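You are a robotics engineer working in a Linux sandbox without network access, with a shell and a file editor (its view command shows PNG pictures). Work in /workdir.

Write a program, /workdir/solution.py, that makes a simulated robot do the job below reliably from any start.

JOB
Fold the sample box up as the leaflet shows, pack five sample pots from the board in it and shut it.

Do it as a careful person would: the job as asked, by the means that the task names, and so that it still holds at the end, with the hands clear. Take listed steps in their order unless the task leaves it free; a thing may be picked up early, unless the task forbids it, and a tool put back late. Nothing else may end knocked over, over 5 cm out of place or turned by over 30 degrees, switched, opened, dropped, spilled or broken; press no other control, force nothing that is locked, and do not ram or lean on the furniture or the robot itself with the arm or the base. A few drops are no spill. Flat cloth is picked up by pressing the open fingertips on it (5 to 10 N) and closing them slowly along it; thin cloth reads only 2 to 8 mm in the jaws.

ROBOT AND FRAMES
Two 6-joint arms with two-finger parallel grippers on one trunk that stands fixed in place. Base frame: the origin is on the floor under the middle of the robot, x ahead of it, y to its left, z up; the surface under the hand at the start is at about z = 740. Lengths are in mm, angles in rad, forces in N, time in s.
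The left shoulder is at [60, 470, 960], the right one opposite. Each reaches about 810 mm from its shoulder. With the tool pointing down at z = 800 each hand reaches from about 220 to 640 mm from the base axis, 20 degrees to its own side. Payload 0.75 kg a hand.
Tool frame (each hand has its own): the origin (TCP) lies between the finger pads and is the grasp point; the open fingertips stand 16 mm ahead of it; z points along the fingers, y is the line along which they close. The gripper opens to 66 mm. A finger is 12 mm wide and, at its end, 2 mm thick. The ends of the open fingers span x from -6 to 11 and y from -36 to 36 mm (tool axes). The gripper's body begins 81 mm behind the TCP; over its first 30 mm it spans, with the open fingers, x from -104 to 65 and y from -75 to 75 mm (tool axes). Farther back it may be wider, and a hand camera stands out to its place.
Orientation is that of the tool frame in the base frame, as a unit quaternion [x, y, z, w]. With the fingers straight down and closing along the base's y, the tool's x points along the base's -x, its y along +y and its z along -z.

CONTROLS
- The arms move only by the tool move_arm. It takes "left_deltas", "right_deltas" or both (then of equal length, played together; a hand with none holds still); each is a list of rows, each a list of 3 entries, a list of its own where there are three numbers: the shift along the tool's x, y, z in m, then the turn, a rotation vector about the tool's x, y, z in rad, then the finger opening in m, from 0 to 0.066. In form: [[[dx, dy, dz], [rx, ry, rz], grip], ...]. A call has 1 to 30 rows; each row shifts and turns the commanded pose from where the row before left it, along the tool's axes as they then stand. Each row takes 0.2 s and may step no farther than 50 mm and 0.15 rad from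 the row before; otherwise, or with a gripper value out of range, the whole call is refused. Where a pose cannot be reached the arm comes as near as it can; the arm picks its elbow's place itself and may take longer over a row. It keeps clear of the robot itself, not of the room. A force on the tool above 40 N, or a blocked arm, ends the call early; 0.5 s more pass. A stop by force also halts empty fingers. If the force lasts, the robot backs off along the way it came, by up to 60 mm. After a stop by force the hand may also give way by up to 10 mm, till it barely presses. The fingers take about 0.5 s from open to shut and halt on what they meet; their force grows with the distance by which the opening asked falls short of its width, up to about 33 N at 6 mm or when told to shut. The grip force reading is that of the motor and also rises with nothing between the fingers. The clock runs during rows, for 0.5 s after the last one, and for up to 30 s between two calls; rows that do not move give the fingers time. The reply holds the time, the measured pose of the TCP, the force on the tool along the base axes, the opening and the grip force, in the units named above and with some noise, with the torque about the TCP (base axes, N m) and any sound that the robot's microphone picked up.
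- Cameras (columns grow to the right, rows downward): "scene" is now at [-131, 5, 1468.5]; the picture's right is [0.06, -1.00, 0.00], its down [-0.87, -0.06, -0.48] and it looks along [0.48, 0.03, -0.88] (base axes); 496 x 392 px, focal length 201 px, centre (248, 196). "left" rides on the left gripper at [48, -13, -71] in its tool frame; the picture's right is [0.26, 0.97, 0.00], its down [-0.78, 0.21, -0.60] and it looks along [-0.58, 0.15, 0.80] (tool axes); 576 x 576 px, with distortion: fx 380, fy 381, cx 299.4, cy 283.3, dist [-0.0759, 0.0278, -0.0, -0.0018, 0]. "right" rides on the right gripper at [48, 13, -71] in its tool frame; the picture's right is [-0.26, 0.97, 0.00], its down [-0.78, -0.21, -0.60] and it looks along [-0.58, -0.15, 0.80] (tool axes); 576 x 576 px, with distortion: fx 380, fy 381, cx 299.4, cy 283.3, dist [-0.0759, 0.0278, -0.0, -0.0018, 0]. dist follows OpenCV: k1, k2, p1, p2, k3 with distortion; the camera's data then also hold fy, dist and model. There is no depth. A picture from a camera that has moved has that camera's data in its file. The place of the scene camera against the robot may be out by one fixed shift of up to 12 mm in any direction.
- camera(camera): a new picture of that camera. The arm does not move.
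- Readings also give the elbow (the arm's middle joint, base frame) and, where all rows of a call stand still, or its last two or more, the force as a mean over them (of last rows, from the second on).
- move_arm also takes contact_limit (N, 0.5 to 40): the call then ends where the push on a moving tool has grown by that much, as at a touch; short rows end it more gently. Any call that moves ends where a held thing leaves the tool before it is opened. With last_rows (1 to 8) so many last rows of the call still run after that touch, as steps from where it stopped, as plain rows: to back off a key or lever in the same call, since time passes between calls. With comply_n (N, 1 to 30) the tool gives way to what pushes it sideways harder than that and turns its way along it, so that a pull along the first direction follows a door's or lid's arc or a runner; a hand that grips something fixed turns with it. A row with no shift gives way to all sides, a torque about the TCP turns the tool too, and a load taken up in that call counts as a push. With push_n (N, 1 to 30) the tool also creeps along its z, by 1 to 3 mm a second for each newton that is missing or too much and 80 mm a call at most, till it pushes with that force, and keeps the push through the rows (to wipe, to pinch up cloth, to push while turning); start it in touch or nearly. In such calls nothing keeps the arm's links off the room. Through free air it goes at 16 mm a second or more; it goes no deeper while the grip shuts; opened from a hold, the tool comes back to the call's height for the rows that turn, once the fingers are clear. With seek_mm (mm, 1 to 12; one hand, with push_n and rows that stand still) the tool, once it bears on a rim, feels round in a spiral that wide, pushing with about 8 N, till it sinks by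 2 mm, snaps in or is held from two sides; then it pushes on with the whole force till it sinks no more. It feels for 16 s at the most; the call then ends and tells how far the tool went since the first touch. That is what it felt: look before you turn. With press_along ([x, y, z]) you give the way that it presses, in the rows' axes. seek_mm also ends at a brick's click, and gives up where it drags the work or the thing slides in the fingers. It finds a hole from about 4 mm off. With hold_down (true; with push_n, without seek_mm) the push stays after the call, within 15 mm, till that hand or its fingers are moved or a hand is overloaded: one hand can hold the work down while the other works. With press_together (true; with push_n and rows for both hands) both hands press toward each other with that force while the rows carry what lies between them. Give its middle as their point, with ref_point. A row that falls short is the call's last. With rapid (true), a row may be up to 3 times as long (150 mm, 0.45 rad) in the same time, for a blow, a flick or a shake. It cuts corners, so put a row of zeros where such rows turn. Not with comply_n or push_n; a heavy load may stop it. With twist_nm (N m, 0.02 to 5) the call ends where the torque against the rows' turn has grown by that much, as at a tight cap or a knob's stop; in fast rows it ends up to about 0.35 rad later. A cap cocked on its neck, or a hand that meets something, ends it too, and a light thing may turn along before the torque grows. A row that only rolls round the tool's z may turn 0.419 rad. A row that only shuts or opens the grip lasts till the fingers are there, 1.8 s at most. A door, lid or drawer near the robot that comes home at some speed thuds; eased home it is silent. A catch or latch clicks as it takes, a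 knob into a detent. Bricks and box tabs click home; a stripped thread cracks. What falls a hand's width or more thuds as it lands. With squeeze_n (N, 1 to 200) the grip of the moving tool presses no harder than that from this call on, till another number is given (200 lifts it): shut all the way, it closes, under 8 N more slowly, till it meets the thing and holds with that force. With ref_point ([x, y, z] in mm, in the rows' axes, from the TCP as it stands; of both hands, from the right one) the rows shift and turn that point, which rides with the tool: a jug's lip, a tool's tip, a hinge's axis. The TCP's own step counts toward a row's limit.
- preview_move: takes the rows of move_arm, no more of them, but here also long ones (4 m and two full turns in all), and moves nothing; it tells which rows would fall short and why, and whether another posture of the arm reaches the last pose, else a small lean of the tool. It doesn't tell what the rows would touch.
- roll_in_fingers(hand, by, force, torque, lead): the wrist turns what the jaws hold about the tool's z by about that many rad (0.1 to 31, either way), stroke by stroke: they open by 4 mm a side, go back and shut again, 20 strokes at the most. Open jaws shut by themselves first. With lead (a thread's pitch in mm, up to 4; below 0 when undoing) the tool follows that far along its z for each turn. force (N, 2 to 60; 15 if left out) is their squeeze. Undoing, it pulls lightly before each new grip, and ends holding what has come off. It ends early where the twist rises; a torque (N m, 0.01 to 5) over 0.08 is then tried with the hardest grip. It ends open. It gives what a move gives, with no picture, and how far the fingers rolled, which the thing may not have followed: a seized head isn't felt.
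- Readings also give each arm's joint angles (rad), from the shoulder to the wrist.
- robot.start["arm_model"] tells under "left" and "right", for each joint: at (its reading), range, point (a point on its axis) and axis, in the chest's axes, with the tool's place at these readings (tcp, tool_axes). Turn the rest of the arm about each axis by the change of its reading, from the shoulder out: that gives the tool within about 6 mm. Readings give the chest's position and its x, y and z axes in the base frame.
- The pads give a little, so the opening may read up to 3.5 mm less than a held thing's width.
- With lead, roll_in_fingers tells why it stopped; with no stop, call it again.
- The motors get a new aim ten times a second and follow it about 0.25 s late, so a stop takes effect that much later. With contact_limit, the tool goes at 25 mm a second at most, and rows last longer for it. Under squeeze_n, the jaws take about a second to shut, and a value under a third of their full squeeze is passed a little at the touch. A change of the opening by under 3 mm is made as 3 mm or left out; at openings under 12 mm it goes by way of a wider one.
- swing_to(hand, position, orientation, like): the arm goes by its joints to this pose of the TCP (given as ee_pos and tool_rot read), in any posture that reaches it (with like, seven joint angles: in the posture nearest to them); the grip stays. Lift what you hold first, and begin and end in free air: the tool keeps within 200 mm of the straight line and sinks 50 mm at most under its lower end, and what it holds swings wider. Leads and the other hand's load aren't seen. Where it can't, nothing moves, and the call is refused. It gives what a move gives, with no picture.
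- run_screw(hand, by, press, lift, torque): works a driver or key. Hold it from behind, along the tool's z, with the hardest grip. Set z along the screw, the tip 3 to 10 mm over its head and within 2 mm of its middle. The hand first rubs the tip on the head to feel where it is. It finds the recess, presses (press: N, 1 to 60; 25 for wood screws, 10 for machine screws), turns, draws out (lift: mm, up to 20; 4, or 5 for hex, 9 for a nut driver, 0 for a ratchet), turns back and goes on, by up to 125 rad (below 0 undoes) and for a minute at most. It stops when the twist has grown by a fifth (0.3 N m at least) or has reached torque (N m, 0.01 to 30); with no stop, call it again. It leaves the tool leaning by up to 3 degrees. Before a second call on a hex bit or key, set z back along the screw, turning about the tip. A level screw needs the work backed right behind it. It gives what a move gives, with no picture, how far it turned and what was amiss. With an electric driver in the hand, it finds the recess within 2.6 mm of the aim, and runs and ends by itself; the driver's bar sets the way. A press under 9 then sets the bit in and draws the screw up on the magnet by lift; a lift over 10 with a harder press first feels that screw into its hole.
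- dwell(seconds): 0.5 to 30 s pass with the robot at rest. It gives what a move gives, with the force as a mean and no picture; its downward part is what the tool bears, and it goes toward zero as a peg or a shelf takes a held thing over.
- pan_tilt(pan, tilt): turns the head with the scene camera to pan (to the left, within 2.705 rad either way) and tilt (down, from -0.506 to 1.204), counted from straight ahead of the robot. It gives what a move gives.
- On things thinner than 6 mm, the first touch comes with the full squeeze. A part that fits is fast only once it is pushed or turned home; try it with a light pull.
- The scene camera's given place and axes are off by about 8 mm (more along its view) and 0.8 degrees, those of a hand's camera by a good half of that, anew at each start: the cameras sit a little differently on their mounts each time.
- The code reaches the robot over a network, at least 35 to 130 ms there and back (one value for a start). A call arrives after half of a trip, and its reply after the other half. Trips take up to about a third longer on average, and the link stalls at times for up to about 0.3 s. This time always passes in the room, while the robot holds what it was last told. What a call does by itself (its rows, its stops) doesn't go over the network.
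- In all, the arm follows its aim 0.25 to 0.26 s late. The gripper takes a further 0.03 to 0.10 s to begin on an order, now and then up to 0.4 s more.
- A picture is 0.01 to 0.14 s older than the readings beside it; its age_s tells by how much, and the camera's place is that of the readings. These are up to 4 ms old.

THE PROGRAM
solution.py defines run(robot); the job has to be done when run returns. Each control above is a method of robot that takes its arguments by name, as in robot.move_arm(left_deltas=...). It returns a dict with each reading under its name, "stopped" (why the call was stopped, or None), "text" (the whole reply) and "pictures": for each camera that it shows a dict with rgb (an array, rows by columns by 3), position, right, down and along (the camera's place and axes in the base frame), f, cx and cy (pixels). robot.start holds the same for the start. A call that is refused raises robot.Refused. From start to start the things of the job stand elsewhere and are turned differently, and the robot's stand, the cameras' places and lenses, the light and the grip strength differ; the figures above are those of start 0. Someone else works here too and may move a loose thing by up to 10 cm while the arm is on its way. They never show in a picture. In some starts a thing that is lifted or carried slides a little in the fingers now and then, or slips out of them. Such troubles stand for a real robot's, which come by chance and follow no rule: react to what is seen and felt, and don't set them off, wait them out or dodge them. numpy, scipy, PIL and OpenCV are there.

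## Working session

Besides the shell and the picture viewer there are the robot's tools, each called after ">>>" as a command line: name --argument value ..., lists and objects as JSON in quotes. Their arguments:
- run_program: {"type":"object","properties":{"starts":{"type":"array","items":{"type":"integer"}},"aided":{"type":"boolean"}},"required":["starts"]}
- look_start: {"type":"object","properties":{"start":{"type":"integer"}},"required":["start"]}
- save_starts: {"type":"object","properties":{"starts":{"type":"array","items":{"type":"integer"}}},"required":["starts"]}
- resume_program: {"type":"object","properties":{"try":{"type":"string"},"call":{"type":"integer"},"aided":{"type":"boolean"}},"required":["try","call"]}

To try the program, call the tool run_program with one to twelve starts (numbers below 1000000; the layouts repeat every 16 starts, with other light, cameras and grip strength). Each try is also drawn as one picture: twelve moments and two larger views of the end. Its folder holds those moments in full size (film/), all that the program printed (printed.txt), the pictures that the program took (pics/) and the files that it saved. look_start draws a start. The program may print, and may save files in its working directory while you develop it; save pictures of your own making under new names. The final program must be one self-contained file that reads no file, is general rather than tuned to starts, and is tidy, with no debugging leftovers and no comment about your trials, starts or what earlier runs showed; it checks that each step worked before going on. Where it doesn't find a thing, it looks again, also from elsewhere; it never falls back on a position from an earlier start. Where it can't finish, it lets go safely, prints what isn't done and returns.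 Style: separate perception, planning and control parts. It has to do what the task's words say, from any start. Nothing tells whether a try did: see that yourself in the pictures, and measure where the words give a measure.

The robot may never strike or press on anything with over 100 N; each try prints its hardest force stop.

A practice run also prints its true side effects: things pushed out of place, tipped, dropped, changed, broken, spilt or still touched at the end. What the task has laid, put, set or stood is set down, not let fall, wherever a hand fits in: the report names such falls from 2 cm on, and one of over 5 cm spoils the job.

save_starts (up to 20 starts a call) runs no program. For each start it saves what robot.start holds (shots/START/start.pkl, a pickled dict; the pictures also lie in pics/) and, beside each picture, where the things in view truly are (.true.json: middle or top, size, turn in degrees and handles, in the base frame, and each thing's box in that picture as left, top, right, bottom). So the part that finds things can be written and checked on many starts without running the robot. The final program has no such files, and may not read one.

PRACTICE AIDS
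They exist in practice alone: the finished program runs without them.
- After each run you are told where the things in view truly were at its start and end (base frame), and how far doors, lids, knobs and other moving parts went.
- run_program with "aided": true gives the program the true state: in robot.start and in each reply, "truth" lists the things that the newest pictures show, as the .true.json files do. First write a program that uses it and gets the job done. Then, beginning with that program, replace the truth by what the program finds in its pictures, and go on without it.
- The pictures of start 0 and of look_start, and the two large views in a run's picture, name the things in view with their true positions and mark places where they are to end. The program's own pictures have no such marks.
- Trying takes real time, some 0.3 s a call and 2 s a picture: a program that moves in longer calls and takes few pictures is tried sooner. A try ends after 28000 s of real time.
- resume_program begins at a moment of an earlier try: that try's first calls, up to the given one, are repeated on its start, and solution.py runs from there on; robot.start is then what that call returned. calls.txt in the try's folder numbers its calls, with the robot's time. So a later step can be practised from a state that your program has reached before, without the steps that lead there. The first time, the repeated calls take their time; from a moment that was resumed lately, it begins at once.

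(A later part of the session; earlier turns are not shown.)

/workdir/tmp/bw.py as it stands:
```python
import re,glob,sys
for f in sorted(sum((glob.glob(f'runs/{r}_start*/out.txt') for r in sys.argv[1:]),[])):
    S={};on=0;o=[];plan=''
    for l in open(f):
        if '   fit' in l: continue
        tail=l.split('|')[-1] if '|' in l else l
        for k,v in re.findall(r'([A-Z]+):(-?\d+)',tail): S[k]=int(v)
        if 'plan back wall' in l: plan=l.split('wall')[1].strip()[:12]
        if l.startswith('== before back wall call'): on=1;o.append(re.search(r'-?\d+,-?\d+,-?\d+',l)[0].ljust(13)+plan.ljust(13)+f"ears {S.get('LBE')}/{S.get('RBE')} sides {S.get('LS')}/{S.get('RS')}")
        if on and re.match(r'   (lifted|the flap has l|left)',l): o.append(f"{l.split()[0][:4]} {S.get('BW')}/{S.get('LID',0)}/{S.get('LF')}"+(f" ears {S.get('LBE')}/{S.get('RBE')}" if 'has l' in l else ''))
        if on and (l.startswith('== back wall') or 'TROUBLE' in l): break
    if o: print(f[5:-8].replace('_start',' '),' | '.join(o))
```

```bash
cd /workdir && grep -v "   fit" runs/137_start202/out.txt | cut -c1-260 | head -120; python tmp/bw.py 137; python tmp/ear.py 137
```

```text
   views 5 | 326,103,-29 
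   views 9 | 326,103,-29 
   survey 0.9 0.3 | 326,103,-29 
== survey call 37 t 97 326,103,-29 
   station [284.4  83.6 -28.8] | 326,103,-29 
  plan right side right 13 5.95
== before right side call 51 t 126 295,89,-30 
   seat 0.2 | 295,89,-30 
   rock -2.4 -3.8 18.0 24.6 | 295,89,-30 RS:44
   rock -4.1 -4.2 18.0 24.0 | 295,89,-30 RS:65
   the flap is no 5.7 | 289,91,-30 RS:44
   the flap has l 5.7 | 287,96,-30 RS:113
   peak | 296,91,-31 RS:142 RFE:-13 RBE:-13
   seen 83.3 | 291,90,-32 RS:83 RFE:0 RBE:0
== right side call 84 t 219 291,90,-32 
   station [ 418.5  164.2 -131.2] | 291,90,-32 
   the wall is no 1.9 | 290,92,-32 RS:80
   the wall is no 1.9 | 426,91,-111 
  plan left side left 13 5.95
== before left side call 111 t 284 426,161,-132 RS:84
   seat 0.3 | 426,161,-132 
   rock -1.3 -9.1 112.0 24.8 | 425,160,-132 LS:8
   rock -2.4 -4.2 112.0 26.8 | 425,158,-132 LS:52
   rock -4.5 -4.9 112.0 26.6 | 425,158,-131 LS:73
   the flap is no 3.4 | 423,161,-132 LS:54
   the flap has l 3.4 | 425,157,-133 LS:122
   peak | 427,161,-133 LS:144 LBE:-17
   seen 84.3 | 420,161,-132 LS:85 LFE:-3 LBE:-3
== left side call 145 t 372 420,161,-132 
  plan right front ear left 20 0.0
== before right front ear call 145 t 372 420,161,-132 
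   the ear has no 2.7 | 416,159,-131 RS:88 RFE:49
   excess 17.0 | 416,159,-131 
   the ear has no 1.9 | 425,159,-134 RS:85 RFE:106
   excess 26.7 | 425,159,-134 
   the ear has no 7.2 | 440,136,-140 RS:71 RFE:128
   excess 23.3 | 440,136,-140 
   seen 93.2 | 442,137,-140 RFE:74
   TROUBLE the right front ear may not have stayed | 442,137,-140 
   found 75.0 | 442,137,-140 
  plan right front ear left 20 0.0
== before right front ear' call 180 t 449 442,137,-140 
   the ear has no 0.8 | 441,136,-141 RS:73 RFE:104
   TROUBLE the ear has not come along | 441,136,-141 
   found 75.0 | 445,129,-140 RS:71 RFE:75
  plan right front ear left 20 0.0
== before right front ear'' call 203 t 501 445,129,-140 
   the ear has no 0.8 | 444,128,-140 RS:73 RFE:102
   TROUBLE the ear has not come along | 444,128,-140 
   found 75.0 | 449,120,-139 RS:71 RFE:75
  plan right front ear left 20 0.0
== before right front ear''' call 226 t 552 449,120,-139 
   the ear has no 0.8 | 446,120,-139 RS:74 RFE:104
   TROUBLE the ear has not come along | 446,120,-139 
   found 75.0 | 451,114,-138 RS:72 RFE:75
  plan right front ear left 20 0.0
== before right front ear'''' call 249 t 604 451,114,-138 
   the ear has no 0.8 | 450,114,-139 RS:74 RFE:103
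   TROUBLE the ear has not come along | 450,114,-139 
   found 75.0 | 457,105,-138 RS:71 RFE:75
  plan right front ear left 20 0.0
== before right front ear''''' call 272 t 656 457,105,-138 
   the ear has no 0.8 | 455,104,-138 RS:74 RFE:104
   TROUBLE the ear has not come along | 455,104,-138 
   found 75.0 | 460,98,-137 RFE:75
  plan right front ear left 20 0.0
== before right front ear'''''' call 295 t 708 460,98,-137 
   the ear has no 0.8 | 459,97,-138 RFE:102
   TROUBLE the ear has not come along | 459,97,-138 
   found 75.0 | 466,89,-137 RS:71 RFE:75
  plan right front ear left 20 0.0
== before right front ear''''''' call 318 t 761 466,89,-137 
   the ear has no 0.8 | 465,88,-138 RS:74 RFE:103
   TROUBLE the ear has not come along | 465,88,-138 
   found 75.0 | 473,78,-137 RS:71 RFE:75
  plan right front ear left 20 0.0
== before right front ear'''''''' call 341 t 819 473,78,-137 
   the ear has no 0.8 | 472,77,-137 RS:74 RFE:105
   TROUBLE the ear has not come along | 472,77,-137 
   found 75.0 | 477,71,-137 RS:72 RFE:75
  plan right front ear left 20 0.0
== before right front ear''''''''' call 366 t 890 477,71,-137 
   the ear has no 0.8 | 476,70,-137 RFE:103
   TROUBLE the ear has not come along | 476,70,-137 
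   found 75.0 | 480,64,-136 RFE:75
  plan right front ear left 20 0.0
== before right front ear'''''''''' call 390 t 948 480,64,-136 
   the ear has no 0.8 | 480,59,-139 RFE:101
   TROUBLE the ear has not come along | 480,59,-139 
   found 75.0 | 485,53,-138 RFE:75
  plan right front ear left 20 0.0
== before right front ear''''''''''' call 414 t 1007 485,53,-138 
   the ear has no 0.8 | 484,53,-138 RS:74 RFE:102
   TROUBLE the ear has not come along | 484,53,-138 
   found 75.0 | 491,44,-137 RS:71 RFE:75
  plan right front ear left 12 0.0
== before right front ear'''''''''''' call 439 t 1071 491,44,-137 
   the ear has no 0.8 | 489,44,-138 RS:74 RFE:105
   TROUBLE the ear has not come along | 489,44,-138 
Traceback (most recent call last):
  File "solution.py", line 2805, in fold
    getattr(self, 'fold_' + step.method(before))(plan, step)
    ~~~~~~~~~~~~~~~~~~~~~~~~~~~~~~~~~~~~~~~~~~~~^^^^^^^^^^^^
  File "solution.py", line 2550, in fold_ear
    self.expect(hand, ONE_CARD[0], JAMMED, 'the ear has not come along')
    ~~~~~~~~~~~^^^^^^^^^^^^^^^^^^^^^^^^^^^^^^^^^^^^^^^^^^^^^^^^^^^^^^^^^
  File "solution.py", line 2482, in expect
    raise Trouble(complaint)
<run_path>.Trouble: the ear has not come along

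137 185 361,81,3     left 20 0.0  ears 92/91 sides 89/88 | lift None/11/23 | the 89/8/-6 ears 92/91 | left 42/0/2
137 191 470,104,20   left 15 0.0  ears 82/87 sides 89/88 | lift 12/10/23 | the 88/8/-5 ears 90/87 | left 42/0/3
137 193 388,159,14   left 9 0.0   ears 87/85 sides 90/90 | lift 12/11/22 | the 88/8/-5 ears 90/85 | left 41/0/3
137 194 338,14,0     left 6 0.0   ears 89/86 sides 91/90 | lift 12/11/23 | the 89/7/-4 ears 89/90 | left 42/0/4
137 195 349,131,6    left 10 0.0  ears 89/85 sides 90/88 | lift 10/10/59 | the 64/43/-16 ears 89/85 | left 25/45/-2
137 196 371,-11,-18  left 17 3.2  ears 84/87 sides 89/88 | lift 12/11/22 | the 90/6/-4 ears 84/90 | left 42/0/4
137 197 472,92,25    left 17 3.2  ears 89/93 sides 90/90 | lift 12/11/28 | the 90/6/-5 ears 89/93 | left 42/0/4
137 198 313,173,-49  left 11 3.2  ears 87/88 sides 91/92 | lift 12/11/24 | the 89/6/-4 ears 87/90 | left 42/0/5
137 199 323,164,-18  left 1 0.0   ears 88/85 sides 89/88 | lift 12/10/22 | the 86/10/-6 ears 88/85 | left 40/0/2
137 200 345,58,4     left 5 0.0   ears 87/89 sides 89/88 | lift 16/7/19 | the 89/7/-3 ears 90/89 | left 42/0/5
137 201 342,149,-20  left 9 0.0   ears 88/90 sides 89/88 | lift 12/10/24 | the 89/6/-4 ears 90/90 | left 42/0/4
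back ears 22 [82.   83.1  86.25 87.5  89.   93.  ] peak [140.   142.1  147.   148.   150.75 156.  ] seen-true [-1.9 -1.8  0.2  0.5  1.2  1.9  2.1]
front ears 23 [74.  79.  81.5 82.  85.5 87. ] seen-true [-1.1  0.   0.9  1.5  2.8 11.1 19.2]
137 202 RFE l 20 420,161,-132  0 49/88 g2.7 F17 | 106/85 g1.9 F27 | 128/71 g7.2 F23 -> 74 seen 93.2 side 71
137 193 LFE l 20 346,186,140   -6 56/91 g2.0 F9 | 106/87 g2.2 F11 | 135/83 g3.2 F17 -> 79 seen 89.7 side 83
137 196 LFE l 20 351,181,140   -2 59/92 g3.2 F8 | 106/87 g2.2 F10 | 134/84 g3.5 F17 -> 79 seen 90.1 side 84
137 197 RFE l 20 408,159,-145  -8 54/91 g2.1 F30 | 102/89 g2.1 F30 | 137/79 g2.6 F25 -> 80 seen 83.8 side 77
137 198 RFE l 20 395,333,-68   -6 52/89 g1.9 F7 | 103/89 g1.9 F12 | 137/76 g4.1 F31 -> 80 seen 83.0 side 76
137 200 RFE l 20 426,214,-120  0 47/90 g3.9 F13 | 99/86 g2.2 F26 | 138/76 g4.2 F30 -> 81 seen 82.7 side 76
137 185 RFE l 20 413,167,-130  -4 52/88 g2.2 F14 | 108/88 g1.9 F30 | 139/74 g4.9 F29 -> 82 seen 83.4 side 74
137 191 RFE l 20 419,345,47    -6 55/89 g2.0 F10 | 105/89 g2.1 F9 | 139/84 g2.2 F8 -> 82 seen 83.6 side 82
137 191 LBE l 8 423,351,45    51 104/83 g2.0 F26 | 140/79 g3.2 F29 -> 82 seen 83.1 side 77
137 198 LFE l 20 423,317,-77   29 53/87 g1.9 F34 | 101/89 g2.2 F27 | 139/85 g2.2 F27 -> 82 seen 83.8 side 81
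137 199 RFE l 20 398,280,-96   -2 52/88 g2.2 F8 | 107/88 g2.1 F29 | 140/78 g3.1 F31 -> 82 seen 83.5 side 76
137 199 LFE l 17 381,266,-98   -5 55/90 g2.1 F34 | 105/87 g2.4 F30 | 139/78 g4.0 F30 -> 82 seen 82.5 side 74
137 201 RFE l 15 406,160,-130  0 49/90 g2.3 F16 | 107/90 g1.7 F28 | 139/76 g4.4 F30 -> 82 seen 83.3 side 76
137 194 LFE l 20 381,129,-115  -6 54/89 g1.9 F28 | 107/89 g2.2 F27 | 141/85 g2.4 F28 -> 83 seen 84.0 side 85
137 196 LBE l 20 416,167,66    -3 52/90 g2.2 F11 | 103/87 g1.9 F24 | 142/75 g5.1 F25 -> 83 seen 83.3 side 75
137 195 RFE l 20 517,216,-86   -3 50/87 g2.2 F10 | 100/87 g2.0 F15 | 143/79 g3.6 F26 -> 84 seen 88.5 side 77
137 193 RBE l 20 353,197,-100  -3 62/89 g3.0 F9 | 111/87 g2.0 F8 | 144/79 g2.8 F10 -> 85 seen 86.3 side 77
137 195 RBE l 20 338,211,-88   -3 60/90 g2.2 F9 | 111/87 g2.0 F8 | 144/77 g4.3 F10 -> 85 seen 86.7 side 75
137 197 LFE l 20 419,143,-151  0 54/90 g2.1 F13 | 106/86 g2.1 F25 | 144/76 g4.9 F28 -> 85 seen 87.5 side 74
137 199 RBE l 20 419,273,-101  -2 62/90 g3.0 F12 | 110/90 g2.1 F10 | 145/78 g3.4 F9 -> 85 seen 86.9 side 78
137 200 LFE l 20 446,196,-126  0 56/92 g2.1 F18 | 108/86 g2.2 F25 | 144/78 g3.9 F26 -> 85 seen 85.9 side 76
137 201 LFE l 20 407,162,-131  0 56/88 g2.1 F21 | 109/88 g1.9 F26 | 144/78 g4.2 F28 -> 85 seen 83.9 side 74

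137 200 RBE l 20 449,217,-125  0 58/89 g3.1 F10 | 120/89 g3.6 F9 | 151/82 g2.3 F10 -> 89 seen 90.7 side 82
137 201 RBE l 20 434,337,-131  0 59/90 g2.5 F14 | 116/86 g2.9 F10 | 152/80 g2.7 F6 -> 90 seen 90.2 side 80
137 185 RBE l 7 420,163,-133  -2 60/90 g2.4 F9 | 118/92 g2.3 F9 | 153/83 g2.3 F8 -> 91 seen 91.8 side 77
137 185 LBE l 20 413,167,-127  -4 56/90 g2.2 F10 | 112/90 g2.2 F10 | 155/80 g3.2 F9 -> 92 seen 91.0 side 69
137 197 RBE l 20 399,163,-142  -8 58/91 g2.1 F10 | 113/89 g2.1 F8 | 156/80 g3.4 F8 -> 93 seen 91.2 side 74
```

```bash
cd /workdir && sed -n 1,270p src/c_plan.py
```

```text
# ======================================================================================================================
# Planning: room for the arms
# ======================================================================================================================

WRIST_REACH, BODY_MARGIN, HAND_MARGIN, FINGER_MARGIN, AMPLE = 597.0, 8.0, 14.0, 2.0, 20.0


def joint_room(joints):
    """For each posture, how far it is from the ends of the arm's range, in mm at the hand."""
    ends = np.minimum(joints - JOINT_RANGE[:, 0], JOINT_RANGE[:, 1] - joints).min(-1)
    upper = np.linalg.norm(UPPER_ARM)
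    bend = joints[..., 2] - np.arctan2(UPPER_ARM[0], UPPER_ARM[2])
    stretch = np.sqrt(upper ** 2 + FOREARM ** 2 + 2 * upper * FOREARM * np.cos(bend))
    return np.minimum(200 * (ends - 0.09), WRIST_REACH - stretch)


def ball_room(balls, world, touching=(), leading=()):
    """For each posture, the mm that hand and forearm have to spare, but for panels that they touch or lead along."""
    clear = np.where(ON_FINGER, np.inf, balls[..., 2] - TABLE_Z - CARD)
    for solid in world.fixtures():
        clear = np.minimum(clear, solid.distance(balls))
    near = np.full_like(clear, np.inf)
    for name, solid in [*world.box.raised_solids().items(), *enumerate(world.contents())]:
        if name not in leading:
            near = np.minimum(near, np.where(ON_FINGER & (name in touching), np.inf, solid.distance(balls)))
    clear, near = clear - BALL_RADII, near - BALL_RADII
    return np.where(ON_FINGER, 3 * (np.minimum(clear, near) - FINGER_MARGIN),
                    np.minimum(clear - BODY_MARGIN, 3 * (near - 2 * FINGER_MARGIN))).min(-1)


def room_between(balls, others):
    """For each posture of one arm, the mm to spare from all the postures of the other."""
    centres, radii = others.reshape(-1, 3), np.tile(BALL_RADII, others[..., 0, 0].size)
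    gaps = np.min([cKDTree(centres[radii == radius]).query(balls)[0] - radius for radius in np.unique(radii)], axis=0)
    return (gaps - BALL_RADII).min(-1) - HAND_MARGIN


def park_joints(hand):
    waist = 40.0 if hand == 'left' else 0.0
    return solve_arm(hand, SHOULDER[hand] + vectors(200 * cosd(waist), 200 * sind(waist), 80), hand_rot(waist + 90))


def plan_travel(hand, start, goal, gap, world, others, laden=False):
    """Joint angles along a free way between two postures, lifting the arm as far as needed.

    Near its ends the way may be as narrow as they are. A way that widens between them is sought first."""
    def spare(joints):
        arm = Arm(hand, joints)
        balls, pads = arm.balls(gap), arm.tcp + arm.rot @ PADS
        rooms = [ball_room(balls, world), room_between(balls, others)]
        if laden:
            solids = [*world.fixtures(), *world.box.solids().values()]
            rooms += [np.min([pads[:, 2] - TABLE_Z, *(solid.distance(pads) for solid in solids)], 0) - 1.5 * POT_RADIUS]
        return np.min(rooms, axis=0)

    def surplus(postures):
        joints = polyline(postures, 0.06)
        needed = at_ends - slack + widening * cdist(Arm(hand, joints).tcp, Arm(hand, ends).tcp)
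        return (spare(joints) - np.minimum(needed.min(-1), ample)).min()

    def way_out(joints):
        options = joints + grid((-0.2, 0, 0.2), (0, -0.15, -0.3), (-0.3, 0, 0.3), [0], [0], [0])
        options = options[joint_room(options) >= min(joint_room(joints), 0)]
        return max(options, key=lambda option: (min(surplus([joints, option]), 0), spare(option[None])[0]))

    def lifting(first, last):
        lifts = sorted(itertools.product((0, 0.12, 0.25, 0.4, 0.6), repeat=2), key=sum)
        drawn_in = [np.r_[end[0], park_joints(hand)[1:3], end[3:]] for end in (first, last)]
        for middle, (one, other) in itertools.product(([], drawn_in), lifts):
            yield [first, first - one * np.eye(6)[1], *middle, last - other * np.eye(6)[1], last]

    def routes():
        yield from lifting(start, goal)
        for route in lifting(way_out(start), way_out(goal)):
            yield [start, *route, goal]

    ends = np.array([start, goal])
    at_ends = spare(ends)
    for ample, slack, widening in ((30, 1, 0.3), (6, 1, 0.1), (6, 1, 0), (0, 3, 0)):
        for route in routes():
            if surplus(route) >= 0:
                return polyline(route, 0.17)[1:]
    raise Trouble(f'there is no free way for the {hand} arm')


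def leaning(hand, points, lean, roll):
    """Fingers down, the wrist leaning toward the arm's shoulder."""
    x, y, _ = np.moveaxis(SHOULDER[hand] - points, -1, 0)
    return hand_rot(np.degrees(np.arctan2(y, x)), lean) @ turn(2, roll)


def plan_view(hand, seat, points, distance, world, others, near, taken=()):
    """A posture in which the hand's camera sees most of these points, from another side than in the views taken."""
    target = points.mean(0)
    lean, roll, factor = grid(np.arange(-30, 46, 7.5), np.arange(-180, 180, 15.0), [0.8, 1.0, 1.25]).T
    rots = leaning(hand, target, lean, roll)
    along = rots @ seat.rot[:, 2]
    tcps = target - along * (distance * factor)[:, None] - rots @ seat.origin
    joints = solve_arm(hand, tcps, rots)
    rays = unit((points - tcps[:, None]) @ rots - seat.origin)
    fingers = hand_balls(FULL_GAP)[BALL_SIDES != 0] - seat.origin
    hidden = ((fingers ** 2).sum(-1) - (rays @ fingers.T) ** 2 < (HAND_BALLS[BALL_SIDES != 0, 3] + 3) ** 2).any(-1)
    seen = ~hidden & (np.abs(rays @ seat.rot[:, :2]).max(-1) < 0.7 * rays @ seat.rot[:, 2])
    merit = (80 * seen.mean(-1) - 60 * np.hypot(along[:, 0], along[:, 1]) ** 2 - 50 * np.abs(factor - 1)
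             - 4 * np.abs(joints - near).max(-1))
    for view in taken:
        merit += 25 * np.minimum(np.linalg.norm(rots[:, :, 0] - view.carrier().rot[:, 0], axis=-1), 1.4)
    reachable = np.flatnonzero(joint_room(joints) > 5)
    balls = Arm(hand, joints[reachable]).balls(FULL_GAP)
    free = reachable[(ball_room(balls, world) > 12) & (room_between(balls, others) > 10)
                     & (balls[..., 2].min(-1) > TABLE_Z + 70)]
    return joints[free[np.argmax(merit[free])]] if len(free) else None


# ======================================================================================================================
# Planning: the strokes of each step, in the frame of the box
# ======================================================================================================================

@dataclass(eq=False)
class Way:
    """One way to do a step: named strokes, the panels that the fingers touch, and the panel angles passed through."""
    strokes: dict
    touching: tuple = ()
    stages: tuple = ({},)
    held_on: tuple = ()
    cost: float = 0.0
    frame: Frame = field(default_factory=lambda: Frame.flat(0, 0, 0))
    leading: tuple = ()
    partners: tuple = ()

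    def __post_init__(self):
        strokes = [stroke.placed(self.frame) for stroke in self.strokes.values()]
        self.whole = sum(strokes[1:], strokes[0])
        self.outline = sum((s[np.unique(np.linspace(0, len(s) - 1, 4).astype(int))] for s in strokes), self.whole[0])


@dataclass
class Plan:
    """A way and the hand that takes it; for the other hand, a pose that holds the box down or a plan of its own."""
    way: Way
    hand: str
    merit: float
    hold: Stroke = None
    partner: 'Plan' = None


def on_flap(radius, angle, inward=0.0):
    """In the frame of a crease, a point of its flap."""
    return vectors(-radius * cosd(angle) + inward * sind(angle), 0,
                   CARD / 2 + radius * sind(angle) + inward * cosd(angle))


def level_tilt(gap, clear=0.0):
    """The tilt at which one finger stands on the card and the other is so far off the table."""
    return -np.degrees(np.arcsin((CARD - clear) / gap))


def seating(flip, lean, beyond=6.0):
    """One finger comes down on the table beyond a flap's edge, and the hand rocks onto the other, behind the crease."""
    outer = vectors(BEHIND - FULL_GAP, 0, 0)
    rots = hand_rot(0, level_tilt(FULL_GAP) + np.array([-SEAT_ROCK, 0, SEAT_ROCK, SEAT_ROCK]), lean, flip)
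    above = np.r_[vectors(-beyond, 0, [75, 45, 22, 12, 7]), ramp([-beyond, 0, 7], 7 * Z, 4)]
    return {'descend': Stroke.of_tip(outer + above, rots[0], FULL_GAP, -flip),
            'outer seat': Stroke.of_tip(outer, rots[0], FULL_GAP, -flip),
            'inner seat': Stroke.of_tip(vectors(BEHIND, 0, CARD), rots[1:], FULL_GAP, flip, force=-SEAT_PUSH * Z)}


def pumping(length, flip, lean, lifts):
    """The outer finger takes the flap by its edge, and the hand rocks on the inner one to lift it.

    The flap keeps a part of each lift, so that the next one, from the next of these angles, takes it higher."""
    strokes = {}
    for number, start in enumerate(lifts):
        anchors = vectors((4 if number else BEHIND) - np.interp(RISES, [4, 22], [0, 2]), 0, CARD)
        to_edge = on_flap(length, start + RISES, -CARD / 2) - anchors
        slopes, width = np.degrees(np.arctan2(to_edge[:, 2], -to_edge[:, 0])), np.linalg.norm(to_edge, axis=1)
        tilts = slopes - slopes[0] + level_tilt(width[0], TIP_CLEAR + start / 15)
        gaps = width * cosd(slopes - tilts)
        closing = np.r_[FULL_GAP, ramp(FULL_GAP, gaps[0], 5), [gaps[0]] * 3]
        opening = np.minimum(gaps[-1] + 3 + 5 * np.arange(9), FULL_GAP)
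        skimming = hand_rot(0, level_tilt(closing, TIP_CLEAR + (start + closing - gaps[0]) / 15), lean, flip)
        pinch = Stroke.of_tip(anchors[0], skimming, closing, flip,
                              np.where(closing > gaps[0], closing, gaps[0] - OVERCLOSE), (3, 0, -15.5))
        rock = Stroke.of_tip(anchors, hand_rot(0, tilts, lean, flip), gaps, flip, gaps[0] - OVERCLOSE / 2, (3, 0, -19))
        ease = Stroke.of_tip(anchors[-1], hand_rot(0, np.linspace(tilts[-1], 2, 9), lean, flip), opening, flip)
        strokes.update({f'pinch {number}': pinch, f'rock {number}': rock,
                        f'ease {number}': (rock[[-1, -1]] + ease).pushing(LIGHT_PUSH)})
    return strokes


def firming(hand, crease):
    """The force to add through a rock: an arm that lifts an edge toward itself tends to lose its footing."""
    away = np.clip(0.15 + 3 * unit(crease.into(SHOULDER[hand]))[0], 0, 1)
    return away * vectors(5, 0, np.interp(RISES, [22, 36], [-6, 0])) @ crease.rot.T


def forking(length, flip, lean):
    """From the end of the prising, one finger goes under the lifted flap, the other comes down on it, and they shut."""
    tilt, gap, depth = -30.0, 34.0, 20.0
    upward, across = vectors(sind(tilt), 0, cosd(tilt)), vectors(cosd(tilt), 0, -sind(tilt))
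    beside = on_flap(length, 19, -CARD / 2) - 3 * across
    under = beside - upward * (beside[2] - 3) / upward[2]
    share, rot = np.linspace(0, 1, 9)[1:], hand_rot(0, tilt, lean, flip)
    fork = Stroke.of_tip(np.linspace(vectors(4 - FULL_GAP, 0, 9), under, 9)[1:],
                         hand_rot(0, 4 + (tilt - 4) * share, lean, flip),
                         FULL_GAP + (gap - FULL_GAP) * share ** 2, -flip)
    inner = on_flap(length - depth, np.array([28, 28, 39, 50, 60, 60, 60]), CARD / 2)
    meet = Stroke.of_tip(np.linspace(under + across * gap, inner[0], 6)[1:-1], rot, np.linspace(gap, 14, 6)[1:-1], flip)
    shut = Stroke.of_tip(inner, rot, [14, 14, 10, 6, CARD, CARD, CARD], flip, [14, 14, 10, 6, 0, 0, 0])
    return {'fork': fork, 'shut': meet + shut}, length - depth


def swinging(radius, start, end, flip, lean, gap=0.0):
    angles = ramp(start, end, 6)
    return Stroke.of_tip(on_flap(radius, angles), hand_rot(0, angles - 90, lean, flip), gap)


def creasing(start, behind, points, flip, lean):
    """With a standing flap between the fingers, one goes down behind it; the other presses it over by these points."""
    anchor = vectors(behind, 0, CARD)
    over = Stroke.of_tip(anchor + 10 * Z, hand_rot(0, 3, lean, flip), FULL_GAP, flip)
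    to_flap = np.r_[vectors([-64], 0, [3]), points - anchor]
    gaps, tilts = np.linalg.norm(to_flap, axis=1), np.degrees(np.arctan2(to_flap[:, 2], -to_flap[:, 0]))
    crease = Stroke.of_tip(anchor, hand_rot(0, tilts, lean, flip), gaps, flip, force=-18 * Z)
    part = Stroke.of_tip(np.linspace(start, anchor + 10 * Z, 7)[1:],
                         hand_rot(0, np.linspace(-15, 3, 7)[1:], lean, flip),
                         np.minimum(np.linspace(0, 80, 7)[1:], FULL_GAP), flip)
    back = replace(crease, grip=gaps + 4)[np.r_[-1, len(gaps) - 1:0:-2]].pushing(LIGHT_PUSH)
    return {'part': part, 'anchor': over.shifted(-10 * Z), 'crease': crease,
            'leave': back + over + over.onward(70 * Z, 20)}


SEAT_ROCK, SEAT_PUSH, SEAT_LEVER, TIP_CLEAR, BEHIND = 2.2, 12.0, 56.0, 0.4, 7.0
PUMP, OVERCLOSE, SWING, LIGHT_PUSH = 43.0, 11.0, 128.0, -10 * Z
FLAP_PEAKS = {'left side': 158.0, 'right side': 158.0, 'left lid wing': 172.0,
              'right lid wing': 172.0, 'lid flap': 116.0}
FLAP_LIFTS, RISES = (0, 17), np.r_[np.linspace(0, 2.1, 5), 3, 4.5, ramp(4.5, PUMP, 3.5)]
LEANS = (0, -12, 12, -24, 24)


def rest_angle(peak):
    """Where a crease springs back to."""
    return 0.65 * (peak - 11)


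@functools.cache
def flap_ways(name):
    """Ways to fold a flap while its parent lies flat."""
    panel, peak, ways = PANELS[name], FLAP_PEAKS[name], []
    angles, swing = ramp(70, peak, 8), min(peak, SWING)
    points = np.r_[vectors([-14], 0, [17]), on_flap(np.linspace(24, 30, len(angles)), angles, -CARD / 2)]
    for along, flip, lean in itertools.product((0, -22, 22), (1, -1), LEANS):
        fork, radius = forking(panel.length, flip, lean)
        strokes = {**seating(flip, lean), **pumping(panel.length, flip, lean, FLAP_LIFTS), **fork,
                   'fold': swinging(radius, 60, swing, flip, lean),
                   'return': swinging(radius, swing, rest_angle(swing), flip, lean)}
        if peak > swing:
            strokes.update(creasing(on_flap(radius, rest_angle(swing)), 46, points, flip, lean))
        else:
            opened = strokes['return'][[-1] * 3].opened(34)
            strokes['leave'] = opened + opened.onward(-60 * opened.rot[0, :, 2], 20)
        ways.append(Way(strokes, (name,), ({name: 60}, {name: swing}), (), abs(along) / 8 + lean ** 2 / 45,
                        panel.frame @ Frame.flat(0, along, 0)))
    return tuple(ways)


@functools.cache
def ear_ways(name, again):
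```

```bash
cd /workdir && sed -n 312,700p src/c_plan.py
```

```text
EAR_SWEEPS = ((47, 26, 0, 56), (40, 30, 26, 110), (50, 30, 58, 147))
FRONT = ('front wall', 'wall top', 'inner wall', 'left front ear', 'right front ear')
SIDES = ('left side', 'right side')
LID = ('back wall', 'lid', 'left lid wing', 'right lid wing', 'lid flap')
ROLLED, TWIST_TILT, WRING = dict.fromkeys(FRONT + SIDES, 90.0), -52.0, ramp(0, 18, 4.5)


def raising(flip, lean):
    """The edge of the inner wall is bent up a little; the outer finger goes under it and lifts the front wall by it.

    The finger keeps to a circle that holds the three panels taut, or to a smaller one if they are bent already."""
    def outer(points, tilts=-45):
        return Stroke.of_tip(points, hand_rot(0, tilts, lean, flip), FULL_GAP, -flip)

    def standing(less):
        slopes = ramp(1, 86, 5)
        return (outer(np.linspace((-109, 0, 6), (-111, 0, 5), 8), np.linspace(-4, -45, 8))
                + outer(polyline([(-105, 0, 5), (-99, 0, 5.5), (less - 87, 0, 9)], 6.5))
                + outer(on_flap(np.interp(slopes, [15, 86], [87, 90]) - less, slopes)))

    bending = {**seating(flip, lean),
               **pumping(PANELS['wall top'].length + PANELS['inner wall'].length, flip, lean, FLAP_LIFTS[:1])}
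    sink = outer(on_flap(88, ramp(86, 27, 9)))
    return {**{name: stroke.shifted(-PANELS['front wall'].length * X) for name, stroke in bending.items()},
            'stand bent': standing(8), 'stand': standing(0), 'sink': sink,
            'enter': sink[[-1] * 4].shifted(np.outer([-70, -45, -20, 0], sink.rot[-1, :, 2]))}


def twisting(flip, lean):
    """The fingers hold inner wall and wall top flat between them, so that only the crease at their tips can give.

    The hand turns as far as it can, and then takes the front wall down to bend that crease further."""
    wall, tilt, height = TWIST_TILT + 90, TWIST_TILT, PANELS['front wall'].length
    hinge, rot = on_flap(height, wall), hand_rot(0, tilt, lean, flip)
    gaps, tilts = np.r_[ramp(44, 6, 7), 3, 3, 3], ramp(tilt, tilt + 90, 6)
    insert = Stroke.of_tip(on_flap(ramp(86, height, 8), wall), rot, 44)
    walls, tilts = np.r_[[wall] * len(tilts), wall - WRING], np.r_[tilts, [tilts[-1]] * len(WRING)]
    twist = Stroke.of_tip(on_flap(height, walls), hand_rot(0, tilts, lean, flip), CARD, 0, 0)
    shares = np.linspace(0, 1, 9)[1:]
    part = Stroke.of_tip(on_flap(49 - 4 * shares, wall, -CARD / 2 - 6 * shares),
                         hand_rot(0, tilt + 50 * (1 - shares), lean, flip),
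                         np.minimum(130 * shares, FULL_GAP), -flip)
    return {'clamp': insert + Stroke.of_tip(hinge, rot, gaps, 0, gaps * (gaps > CARD)), 'twist': twist,
            'part': twist[np.flatnonzero(tilts > tilt + 46)[::-1]] + part}


def rolling(flip, lean):
    """The outer finger backs the front wall, the inner one takes the inner wall down, and both squeeze it home."""
    walls = ramp(TWIST_TILT + 85, 90, 7)
    rear = Stroke.of_tip(on_flap(45.5, walls, -CARD / 2), hand_rot(0, TWIST_TILT, lean, flip), FULL_GAP, -flip,
                         force=np.outer(walls / 90, 3 * X))

    def outside(heights, tilts, gaps, grips, inward, down):
        return Stroke.of_tip(vectors(-CARD / 2, 0, heights), hand_rot(0, tilts, lean, flip), gaps, -flip, grips,
                             vectors(inward, 0, np.negative(down)))

    gaps, tilts, heights, down = polyline([(FULL_GAP, TWIST_TILT, 47, 0), (22, -45, 47, 0), (22, -25, 46, 8),
                                           (23, -3, 45, 10), (35, -3, 38, 5), (36, 2, 28, 5), (36, 2, 9, 3)], 4).T
    closing = np.r_[ramp(36, 10, 2), 10, 10, 10]
    opened = outside(12, [4, 2, 0], 34, 34, 0, 0)
    return {'rear': rear, 'roll': outside(heights, tilts, gaps, gaps, 3, down),
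            'squeeze': outside(9, np.interp(closing, [10, 26], [-1, 2]), closing,
                               np.minimum(closing, 2 * closing - 26), 3, 3),
            'shear': outside(9, np.r_[ramp(-2, 7, 1.5), 7, 7], 10, 0, 3, 6),
            'regrip': outside(9, [6, 3, 0, -3, -3, -3, -3, -3], [14] * 4 + [10] * 4, [14] * 4 + [0] * 4, 0, 0),
            'leave': opened + opened.onward(70 * Z, 20)}


@functools.cache
def front_ways():
    """Ways to raise the front wall and to roll it over the ears, with the body of the hand well between the ears."""
    ways, stages = [], ({}, {'front wall': 45}, {'front wall': 75}, ROLLED)
    for flip, lean in itertools.product((1, -1), (0, -11, 11, -18, 18)):
        strokes = {**raising(flip, lean), **twisting(flip, lean), **rolling(flip, lean)}
        for along in 2.5 * flip - 0.78 * lean + np.array([0, -10, 10]):
            frame = PANELS['front wall'].frame @ Frame.flat(0, along, 0)
            ways.append(Way(strokes, FRONT, stages, ('rear of base',), abs(along) / 8 + lean ** 2 / 45, frame, FRONT))
    return tuple(ways)


@functools.cache
def wall_ways(name, angle=80.0, tip=0.0):
    """Ways to take hold of a side wall that stands at about this angle, and to leave it upright."""
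    ways, frame = [], PANELS['back wall'].folded(-tip) @ PANELS[name].frame
    for along, flip, lean in itertools.product((0, -30, 30), (1, -1), (0, -20, 20, -34, 34)):
        cost, lean = abs(along) / 8 + abs(lean) / 3, lean - tip * PANELS[name].frame.rot[1, 1]
        descend = Stroke.of_tip(on_flap(30, angle) + vectors(0, 0, [60, 35, 15, 0]),
                                hand_rot(0, angle - 90, lean, flip), 40)
        upright = swinging(30, angle, 90 if angle == 90 else 97, flip, lean)
        opened = upright[[-1] * 3].opened(34)
        strokes = {'descend': descend, 'hold': descend[[-1] * 4].opened(0),
                   'leave': upright + upright[[-1] * 3] + opened + opened.onward(60 * Z, 20)}
        ways.append(Way(strokes, (name,), cost=cost, frame=frame @ Frame.flat(0, along, 0)))
    return tuple(ways)


@functools.cache
def drag_ways():
    """Ways to drag the flat blank with a fingertip."""
    ways = []
    for heading, y in itertools.product(range(0, 360, 45), (30, 60)):
        descend = Stroke.of_tip(vectors(0, y, CARD + np.array([170, 120, 70, 40, 20, 10])), hand_rot(heading))
        ways.append(Way({'descend': descend, 'hold': descend[-1].shifted(-10 * Z), 'leave': descend[:1:-1]}))
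    return tuple(ways)


def grip_ways(box):
    """Sets of ways to move the box: one for each side wall that stands, or else the ways to drag it."""
    angle, tip = 90.0 if box.angles['front wall'] > 50 else 80.0, ROCKED['base'] if box.rocked else 0.0
    return [wall_ways(name, angle, tip) for name in SIDES if box.angles[name] > 50] or [drag_ways()]


def lid_slope(box):
    """The slope from the foot of the back wall to the end of the lid, to the nearest four degrees."""
    return 4 * round((box.angles['back wall'] + box.angles['lid'] * PANELS['lid'].length / LID_REACH) / 4)


def holding(flip, lean, shapes):
    """Poses on the lid's flap, each for a slope of the lid, an angle of the flap, and a distance from its crease."""
    flat = PANELS['lid flap'].frame
    poses = [Stroke.of_pads(on_flap(radius, angle), hand_rot(0, angle - 90, lean, flip))
             .placed(flat.inverse() @ PANELS['back wall'].folded(slope) @ flat) for slope, angle, radius in shapes]
    return sum(poses[1:], poses[0])


def bending(flip, lean, start, peak, end):
    """The fingers take the lid's flap, move it from the start to the peak and to the end, and let it go.

    A lid in the air may be lower than it seems, so the fingers come wide open and keep low."""
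    first, rise, sink = (holding(flip, lean, shapes) for shapes in ([start], ramp(start, peak, 5), ramp(peak, end, 5)))
    gap, aside = (FULL_GAP, -8 * flip * first.rot[0, :, 1]) if start[0] else (40, np.zeros(3))
    opened = sink[[-1] * 3].opened(34)
    return {'descend': first[[0] * 4].opened(gap).shifted(aside + np.outer([-70, -45, -20, 0], first.rot[0, :, 2])),
            'hold': first[[0] * 6].shifted(np.outer(np.linspace(1, 0, 6), aside)), 'rise': rise, 'sink': sink,
            'leave': opened + opened.onward(-60 * opened.rot[0, :, 2], 20)}


def lifting_lid(flip, lean):
    """The edge of the flat lid is bent up a little; the outer finger goes under it and lifts the lid off the table."""
    def outer(points, tilts=-45, gaps=FULL_GAP):
        return Stroke.of_tip(points, hand_rot(0, tilts, lean, flip), gaps, -flip, gaps * (gaps > CARD))

    under = (outer(np.linspace((-59, 0, 6), (-56, 0, 5), 8), np.linspace(-4, -45, 8))
             + outer(polyline([(-50, 0, 5), (-36, 0, 5), (-25, 0, 7)], 6)))
    slopes = ramp(2, LIFTED[0] + 1, 3)
    lift = outer(LID_REACH * X + on_flap(LID_REACH + np.interp(slopes, [2, 23], [24, 16]), slopes, -CARD / 2))
    return {**seating(flip, lean), **pumping(PANELS['lid flap'].length, flip, lean, FLAP_LIFTS[:1]),
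            'lift': under + lift, 'hold': outer(lift.tip[-1], gaps=np.r_[ramp(FULL_GAP, 10, 10), [CARD] * 3])}


@functools.cache
def back_ways(slope):
    """Ways to raise the back wall by the end of the lid, which is kept taut."""
    ways, stages = [], tuple({'back wall': angle} for angle in (slope, 45, 90))
    for flip, lean in itertools.product((1, -1), LEANS):
        start = (slope, *LIFTED[1:]) if slope > LYING else LIFTED
        strokes = bending(flip, lean, start, (BACK_PEAK, -4, start[2] + 2), (46, -4, start[2] + 2))
        if slope <= LYING:
            strokes = {**lifting_lid(flip, lean), **{name: strokes[name] for name in ('rise', 'sink', 'leave')}}
        ways.append(Way(strokes, (), stages, ('middle of base',), lean ** 2 / 45, PANELS['lid flap'].frame, LID))
    return tuple(ways)


@functools.cache
def rock_ways(slope, angle, back):
    """Ways to take the lid by its flap, and to fold that while the box is rocked back, or else to rock it forward."""
    start = (slope, max(angle, 30), 24 if slope else 28)
    peak, end = (((0, FLAP_PEAKS['lid flap'], 26), (0, rest_angle(FLAP_PEAKS['lid flap']), 26)) if back
                 else [(UPRIGHT['back wall'] - 2, angle, 28)] * 2)
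    return tuple(Way(bending(flip, lean, start, peak, end), (), (ROCKED, UPRIGHT), (), lean ** 2 / 45,
                     PANELS['lid flap'].frame, LID) for flip, lean in itertools.product((1, -1), LEANS))


def lid_top(slope, along):
    """A point on the outside of the lid, so far from its hinge, while the back wall stands."""
    return vectors(0, 74 - along * cosd(slope) + CARD / 2 * sind(slope),
                   50.7 + along * sind(slope) + CARD / 2 * cosd(slope))


@functools.cache
def tuck_ways():
    """Ways for the hand in front: it keeps the box from sliding, then takes the lid's edge and tucks the flap in."""
    ways = []
    for (tilt, gap, inmost), flip, lean in itertools.product(((-25, 35, 104), (-15, 40, 97)), (1, -1), LID_LEANS):
        def fork(points, tilts=tilt, gaps=gap):
            return Stroke.of_tip(points, hand_rot(90, tilts, lean, flip), gaps, flip)

        edge = inmost + 26
        around = polyline([(0, -84, 38), (0, -102, 60), (0, -102, 150), (0, -24, 178)], 14)
        slopes = ramp(50, 25, 2.5)
        pressed = fork(lid_top(np.array([12, 9, 7, 5, 3.5, 2, 1, 0.5]), 121), gaps=52)
        strokes = {'descend': fork(polyline([(0, -92, 110), (0, -86, 38), (0, -77, 36)], 15), -38),
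                   'around': fork(around, np.interp(range(len(around)), [3, 9], [-38, tilt])),
                   'take': fork(np.r_[[(0, -16, 164)], lid_top(slopes, edge - (slopes - 25) / 5)]),
                   'push': fork(lid_top(np.linspace(25, 21, 9), np.linspace(edge, inmost, 9))),
                   'tuck': fork(lid_top(ramp(21, 11, 2), inmost + np.array([0, 0, 1, 2, 3]))),
                   'slip': fork(lid_top(np.array([14, 17, 17, 16, 15, 15]), np.linspace(inmost + 3, 121, 6)),
                                gaps=np.linspace(gap + 4, 52, 6)),
                   'press': pressed, 'leave': pressed.onward(20 * Z, 4) + pressed.shifted(20 * Z).onward(60 * Z, 20)}
        ways.append(Way(strokes, FRONT, ({'back wall': 90, 'lid': 65},), cost=abs(lean) / 5, leading=LID))
    return tuple(ways)


@functools.cache
def lid_ways(creased):
    """Ways for the hand behind: one finger sweeps back wall and lid over, and the other ends as a stop behind the wall.

    The wall has to stand before the wings come down on the ears. So the lid is bent from low down, and a lid that is
    creased already is not touched till the wall stands."""
    ways, walls, bent = [], ramp(40, 90, 5), (0, 33, 85)
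    if creased:
        points, tilts = polyline([(0, 150, 38), (0, 100, 38), (0, 75.5, 42), (0, 75.5, 55), bent], 5), 42
        gaps = np.clip((82 - points[:, 1]) / cosd(tilts), 8, FULL_GAP)
    else:
        rising = np.r_[vectors(0, [235, 225, 210], [100, 102, 105]), PANELS['back wall'].frame.out(on_flap(170, walls))]
        sliding, bending = ramp(rising[-1], (0, 75.5, 87), 14), ramp((0, 75.5, 87), bent, 5)
        points = np.r_[rising, sliding, bending]
        tilts = np.interp(range(len(points)), len(rising) - 1 + np.array([0, len(sliding)]), [20, 42])
        gaps = np.interp(range(len(points)), [0, len(rising) - 1], [20, FULL_GAP])
    behind = vectors(0, [79, 76, 74] + [73.5] * 7, np.r_[[40] * 4, ramp(40, 25, 2.5)])
    _, across, up = (lid_top(np.r_[[28] * 4, ramp(28, 5, 4)], 54) - behind).T
    for flip, lean in itertools.product((1, -1), LID_LEANS):
        sweep = Stroke.of_tip(points, hand_rot(90, tilts, lean, flip), gaps, -flip)
        stop = Stroke.of_tip(behind, hand_rot(90, np.degrees(np.arctan2(up, -across)), lean, flip),
                             np.hypot(across, up), flip)
        strokes = {'descend': sweep[[0] * 5].shifted(vectors(0, 0, np.linspace(100, 0, 5))), 'sweep': sweep + stop[:4],
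                   'hold': stop[3:], 'leave': stop[3].onward(12 * Y, 4) + stop[3].shifted(12 * Y).onward(70 * Z, 18)}
        ways.append(Way(strokes, (), ({}, {'back wall': 90}, SHUT), cost=abs(lean) / 5, leading=LID,
                        partners=tuck_ways()))
    return tuple(ways)


SHUT = dict.fromkeys(LID, 90.0)
LID_OPEN = [{'back wall': wall, 'lid': lid, 'lid flap': 62.0}
            for wall, lid in ((41.0, 2.0), (51.0, 24.0), (51.0, 48.0))]
BACK_PEAK, SOFT_LEVER, LID_LEANS = 94.0, 540.0, (0, -15, 15, -28, 28)
LID_REACH = PANELS['lid flap'].crease[1] - PANELS['back wall'].crease[1]
LYING, LIFTED = 10, (22, 23, 24)
UPRIGHT, SAGGED, ROCKED = POSTURES = [{'base': base, 'back wall': wall, 'lid': 0.0}
                                      for base, wall in ((0.0, 40.0), (0.0, 20.0), (37.0, 0.0))]
HOLD_SPOTS = {'rear of base': grid(np.arange(-48, 49, 12), [22, 35, 48], [CARD]),
              'middle of base': grid(np.arange(-60, 61, 15), [-22, -8, 6, 20], [CARD])}
HOLD_LEANS, HOLD_ROLLS = (0, 15, 25, 30, 35, 40, 45), np.arange(-180, 180, 30)


def hold_spots(way):
    return np.concatenate([spots for name, spots in HOLD_SPOTS.items() if name in way.held_on])


def plan_hold(hand, world, way, others):
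    """The best pose in which a hand can press the box on the table while the other hand takes its way, and its room."""
    spots = hold_spots(way)
    spot, lean, roll = grid(np.arange(len(spots)), HOLD_LEANS, HOLD_ROLLS).T
    spots = spots[spot.astype(int)]
    points = world.box.frame.out(spots)
    poses = Stroke.of_tip(points, leaning(hand, points, lean, roll))
    joints = solve_arm(hand, poses.tcp, poses.rot)
    spare = np.minimum(joint_room(joints), AMPLE)
    cost = lean / 8 + np.linalg.norm(spots, axis=1) / 40 + np.abs(joints[:, 5])
    order, best, least = np.argsort(cost - spare), (None, -np.inf), -np.inf
    order = order[spare[order] >= 0]
    for left in np.split(order, np.arange(120, len(order), 120)):
        for stage in (*way.stages, None):
            left = left[(spare[left] >= 0) & (spare[left] - cost[left] > least)]
            if len(left):
                balls = Arm(hand, joints[left]).balls(0.0)
                room = (room_between(balls, others) if stage is None
                        else ball_room(balls, world.bent(stage), way.held_on))
                spare[left] = np.minimum(spare[left], room)
        for number in left[spare[left] >= 0]:
            if spare[number] - cost[number] > least:
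                best, least = (poses[int(number)], spare[number]), spare[number] - cost[number] + 1
    return best


def rim_room(world, stages):
    """The mm that the moving panels have to spare from the other things while they pass through these stages."""
    rim = swept(world.box, stages)
    return min(solid.distance(rim).min() for solid in world.fixtures()) - BODY_MARGIN if len(rim) else np.inf


def bracing_room(hand, places):
    """What an arm is worth as a stop for the box at these places: it gives way most readily by turning at its base."""
    x, y = (SHOULDER[hand][:2] - places[..., :2]).T
    lever = x * cosd(places[..., 2]) + y * sind(places[..., 2])
    return np.maximum(AMPLE * (1 - (lever / SOFT_LEVER) ** 2), 1)


def partner_room(plan, world, others):
    """The mm that the hand with this plan has to spare, from the other arm as well."""
    if plan is None:
        return -np.inf
    path = plan.way.outline.placed(world.box.frame)
    balls = Arm(plan.hand, solve_arm(plan.hand, path.tcp, path.rot)).balls(path.gap)
    return min(plan.merit + plan.way.cost, room_between(balls, others).min() + HAND_MARGIN / 2,
               bracing_room(plan.hand, world.box.place))


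def choose(ways, world, enough=np.inf, hands=HANDS):
    """The best plan that these ways offer where the box now is, or the first with enough room, or None."""
    ranked, box_room = [], rim_room(world, ways[0].stages)
    for way, hand in itertools.product(ways, hands) if box_room >= 0 else ():
        path = way.outline.placed(world.box.frame)
        joints = solve_arm(hand, path.tcp, path.rot)
        off_table = TABLE.distance(path.tip[path.tip[:, 2] < TABLE_Z + 5])
        spare = min(joint_room(joints).min(), box_room, AMPLE, *-3 * off_table)
        if spare >= 0 and np.abs(np.diff(joints, axis=0)).max() < np.pi:
            ranked.append((spare - way.cost, spare, way, hand, joints))
    best, partners = None, {}
    for merit, spare, way, hand, joints in sorted(ranked, key=lambda entry: -entry[0]):
        if best and (best.merit >= merit or best.merit + best.way.cost >= enough):
            break
        whole = way.whole.placed(world.box.frame)
        spare = min(spare, joint_room(solve_arm(hand, whole.tcp, whole.rot)).min() + GOOD_ROOM)
        balls, hold = Arm(hand, joints).balls(way.outline.gap), None
        for stage in way.stages if spare >= 0 else ():
            spare = min(spare, ball_room(balls, world.bent(stage), way.touching, way.leading).min())
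        if way.held_on and spare >= 0:
            hold, hold_room = plan_hold(OTHER[hand], world, way, balls)
            spare = min(spare, hold_room)
        if way.partners and spare >= 0:
            if hand not in partners:
                partners[hand] = choose(way.partners, world, enough, [OTHER[hand]])
            spare = min(spare, partner_room(partners[hand], world, balls[-8:-4]), bracing_room(hand, world.box.place))
        if spare >= 0 and (not best or spare - way.cost > best.merit):
            best = Plan(way, hand, spare - way.cost, hold, partners.get(hand))
    return best


# ======================================================================================================================
# Planning: where the box has to stand for a step, and how it gets there
# ======================================================================================================================

MAP_CORNER, MAP_CELL, MAP_SIZE, MAP_HEIGHTS = np.array([-150.0, -700.0]), 5.0, np.array([250, 350]), (2, 40, 130)
YAW_TO_MM, PASSING_ROOM, GOOD_ROOM, HOLDER_REACH, FAR_AWAY = 3.0, 14.0, 8.0, 680.0, (5000, 0, 0)
FLOOR_RANGE, BALANCE_POINT, FOOTING = ((280, 720), (-220, 600)), np.array([0, 70, 2]), 20.0
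REACH_RADII, REACH_YAWS = np.arange(100, 900, 20.0), np.arange(-180, 181, 7.5)


def thinned(points, spacing):
    """One low and one high point, at most, of each square of this size."""
    points = vectors(*points[:, :2].T, np.take(MAP_HEIGHTS, points[:, 2] > 20))
    return points[np.unique(np.round(points / spacing), axis=0, return_index=True)[1]]


def laid_out(points, places):
    """For each of many places of the box, the x and y on the table of these points of it."""
    return points[:, :2] @ np.swapaxes(turn(2, places[:, 2])[:, :2, :2], 1, 2) + places[:, None, :2]


def place_gaps(places, place):
    """How far each of the places is from one place, with turns counted as mm."""
    return np.hypot(np.linalg.norm(places[:, :2] - place[:2], axis=1), YAW_TO_MM * wrap(places[:, 2] - place[2]))


class Floor:
    """Where on the table the box has room and can be held, and the shortest ways to there.

    It keeps to places that it can leave again once both side walls stand."""

    def __init__(self, world):
        cells = MAP_CORNER + MAP_CELL * grid(*map(np.arange, MAP_SIZE))
        layers = [np.min([solid.distance(vectors(*cells.T, TABLE_Z + height)) for solid in world.fixtures()], axis=0)
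                  for height in MAP_HEIGHTS]
        self.map = np.array([layer - MAP_CELL * distance_transform_edt(layer < 0)
                             for layer in np.reshape(layers, (-1, *MAP_SIZE))])
        here, may_turn = world.box.place, bool(grip_ways(world.box)[0][0].touching)
        self.step = 15.0 if may_turn else 6.0
        axes = [now + self.step * np.arange(min(0, np.ceil((low - now) / self.step)),
                                            max(0, (high - now) // self.step) + 1)
                for now, (low, high) in zip(here, FLOOR_RANGE)]
        axes.append(here[2] + np.arange(0, 360 if may_turn else 1, self.step / YAW_TO_MM))
        self.places, self.shape = grid(*axes), list(map(len, axes))
        self.start = int(np.argmin(np.linalg.norm(self.places - here, axis=1)))
        rim = world.box.frame.into(world.box.rim(20))
        walls = world.box.frame.into(world.box.bent(ROLLED).rim(20, SIDES if may_turn else ()))
        walls = walls[walls[:, 1] < PANELS['back wall'].crease[1]]
        room, overhang = self.survey(thinned(np.r_[rim, walls], 14), self.places)
        self.room = np.minimum(room, -self.survey(BALANCE_POINT[None], self.places)[1] - FOOTING)
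        self.grip = np.max([self.grip_room(ways) for ways in grip_ways(world.box)], axis=0)
        self.toll = (1 + np.maximum(PASSING_ROOM - self.room, 0) / 2 + np.maximum(30 - self.room, 0) / 30
                     + np.maximum(overhang, 0) / 100 + np.maximum(GOOD_ROOM - self.grip, 0))
        self.explore()

    def grip_room(self, ways):
        """For each place, a guess at the room for a hand that holds the box in one of these ways."""
        body = ways[0].outline.tip[-1] * (1, 1, 0) + vectors(*grid((-60, 0, 60), (-45, 45)).T, MAP_HEIGHTS[2])
        return np.minimum(reach_at(ways, self.places), self.survey(body, self.places)[0] - 20)
```

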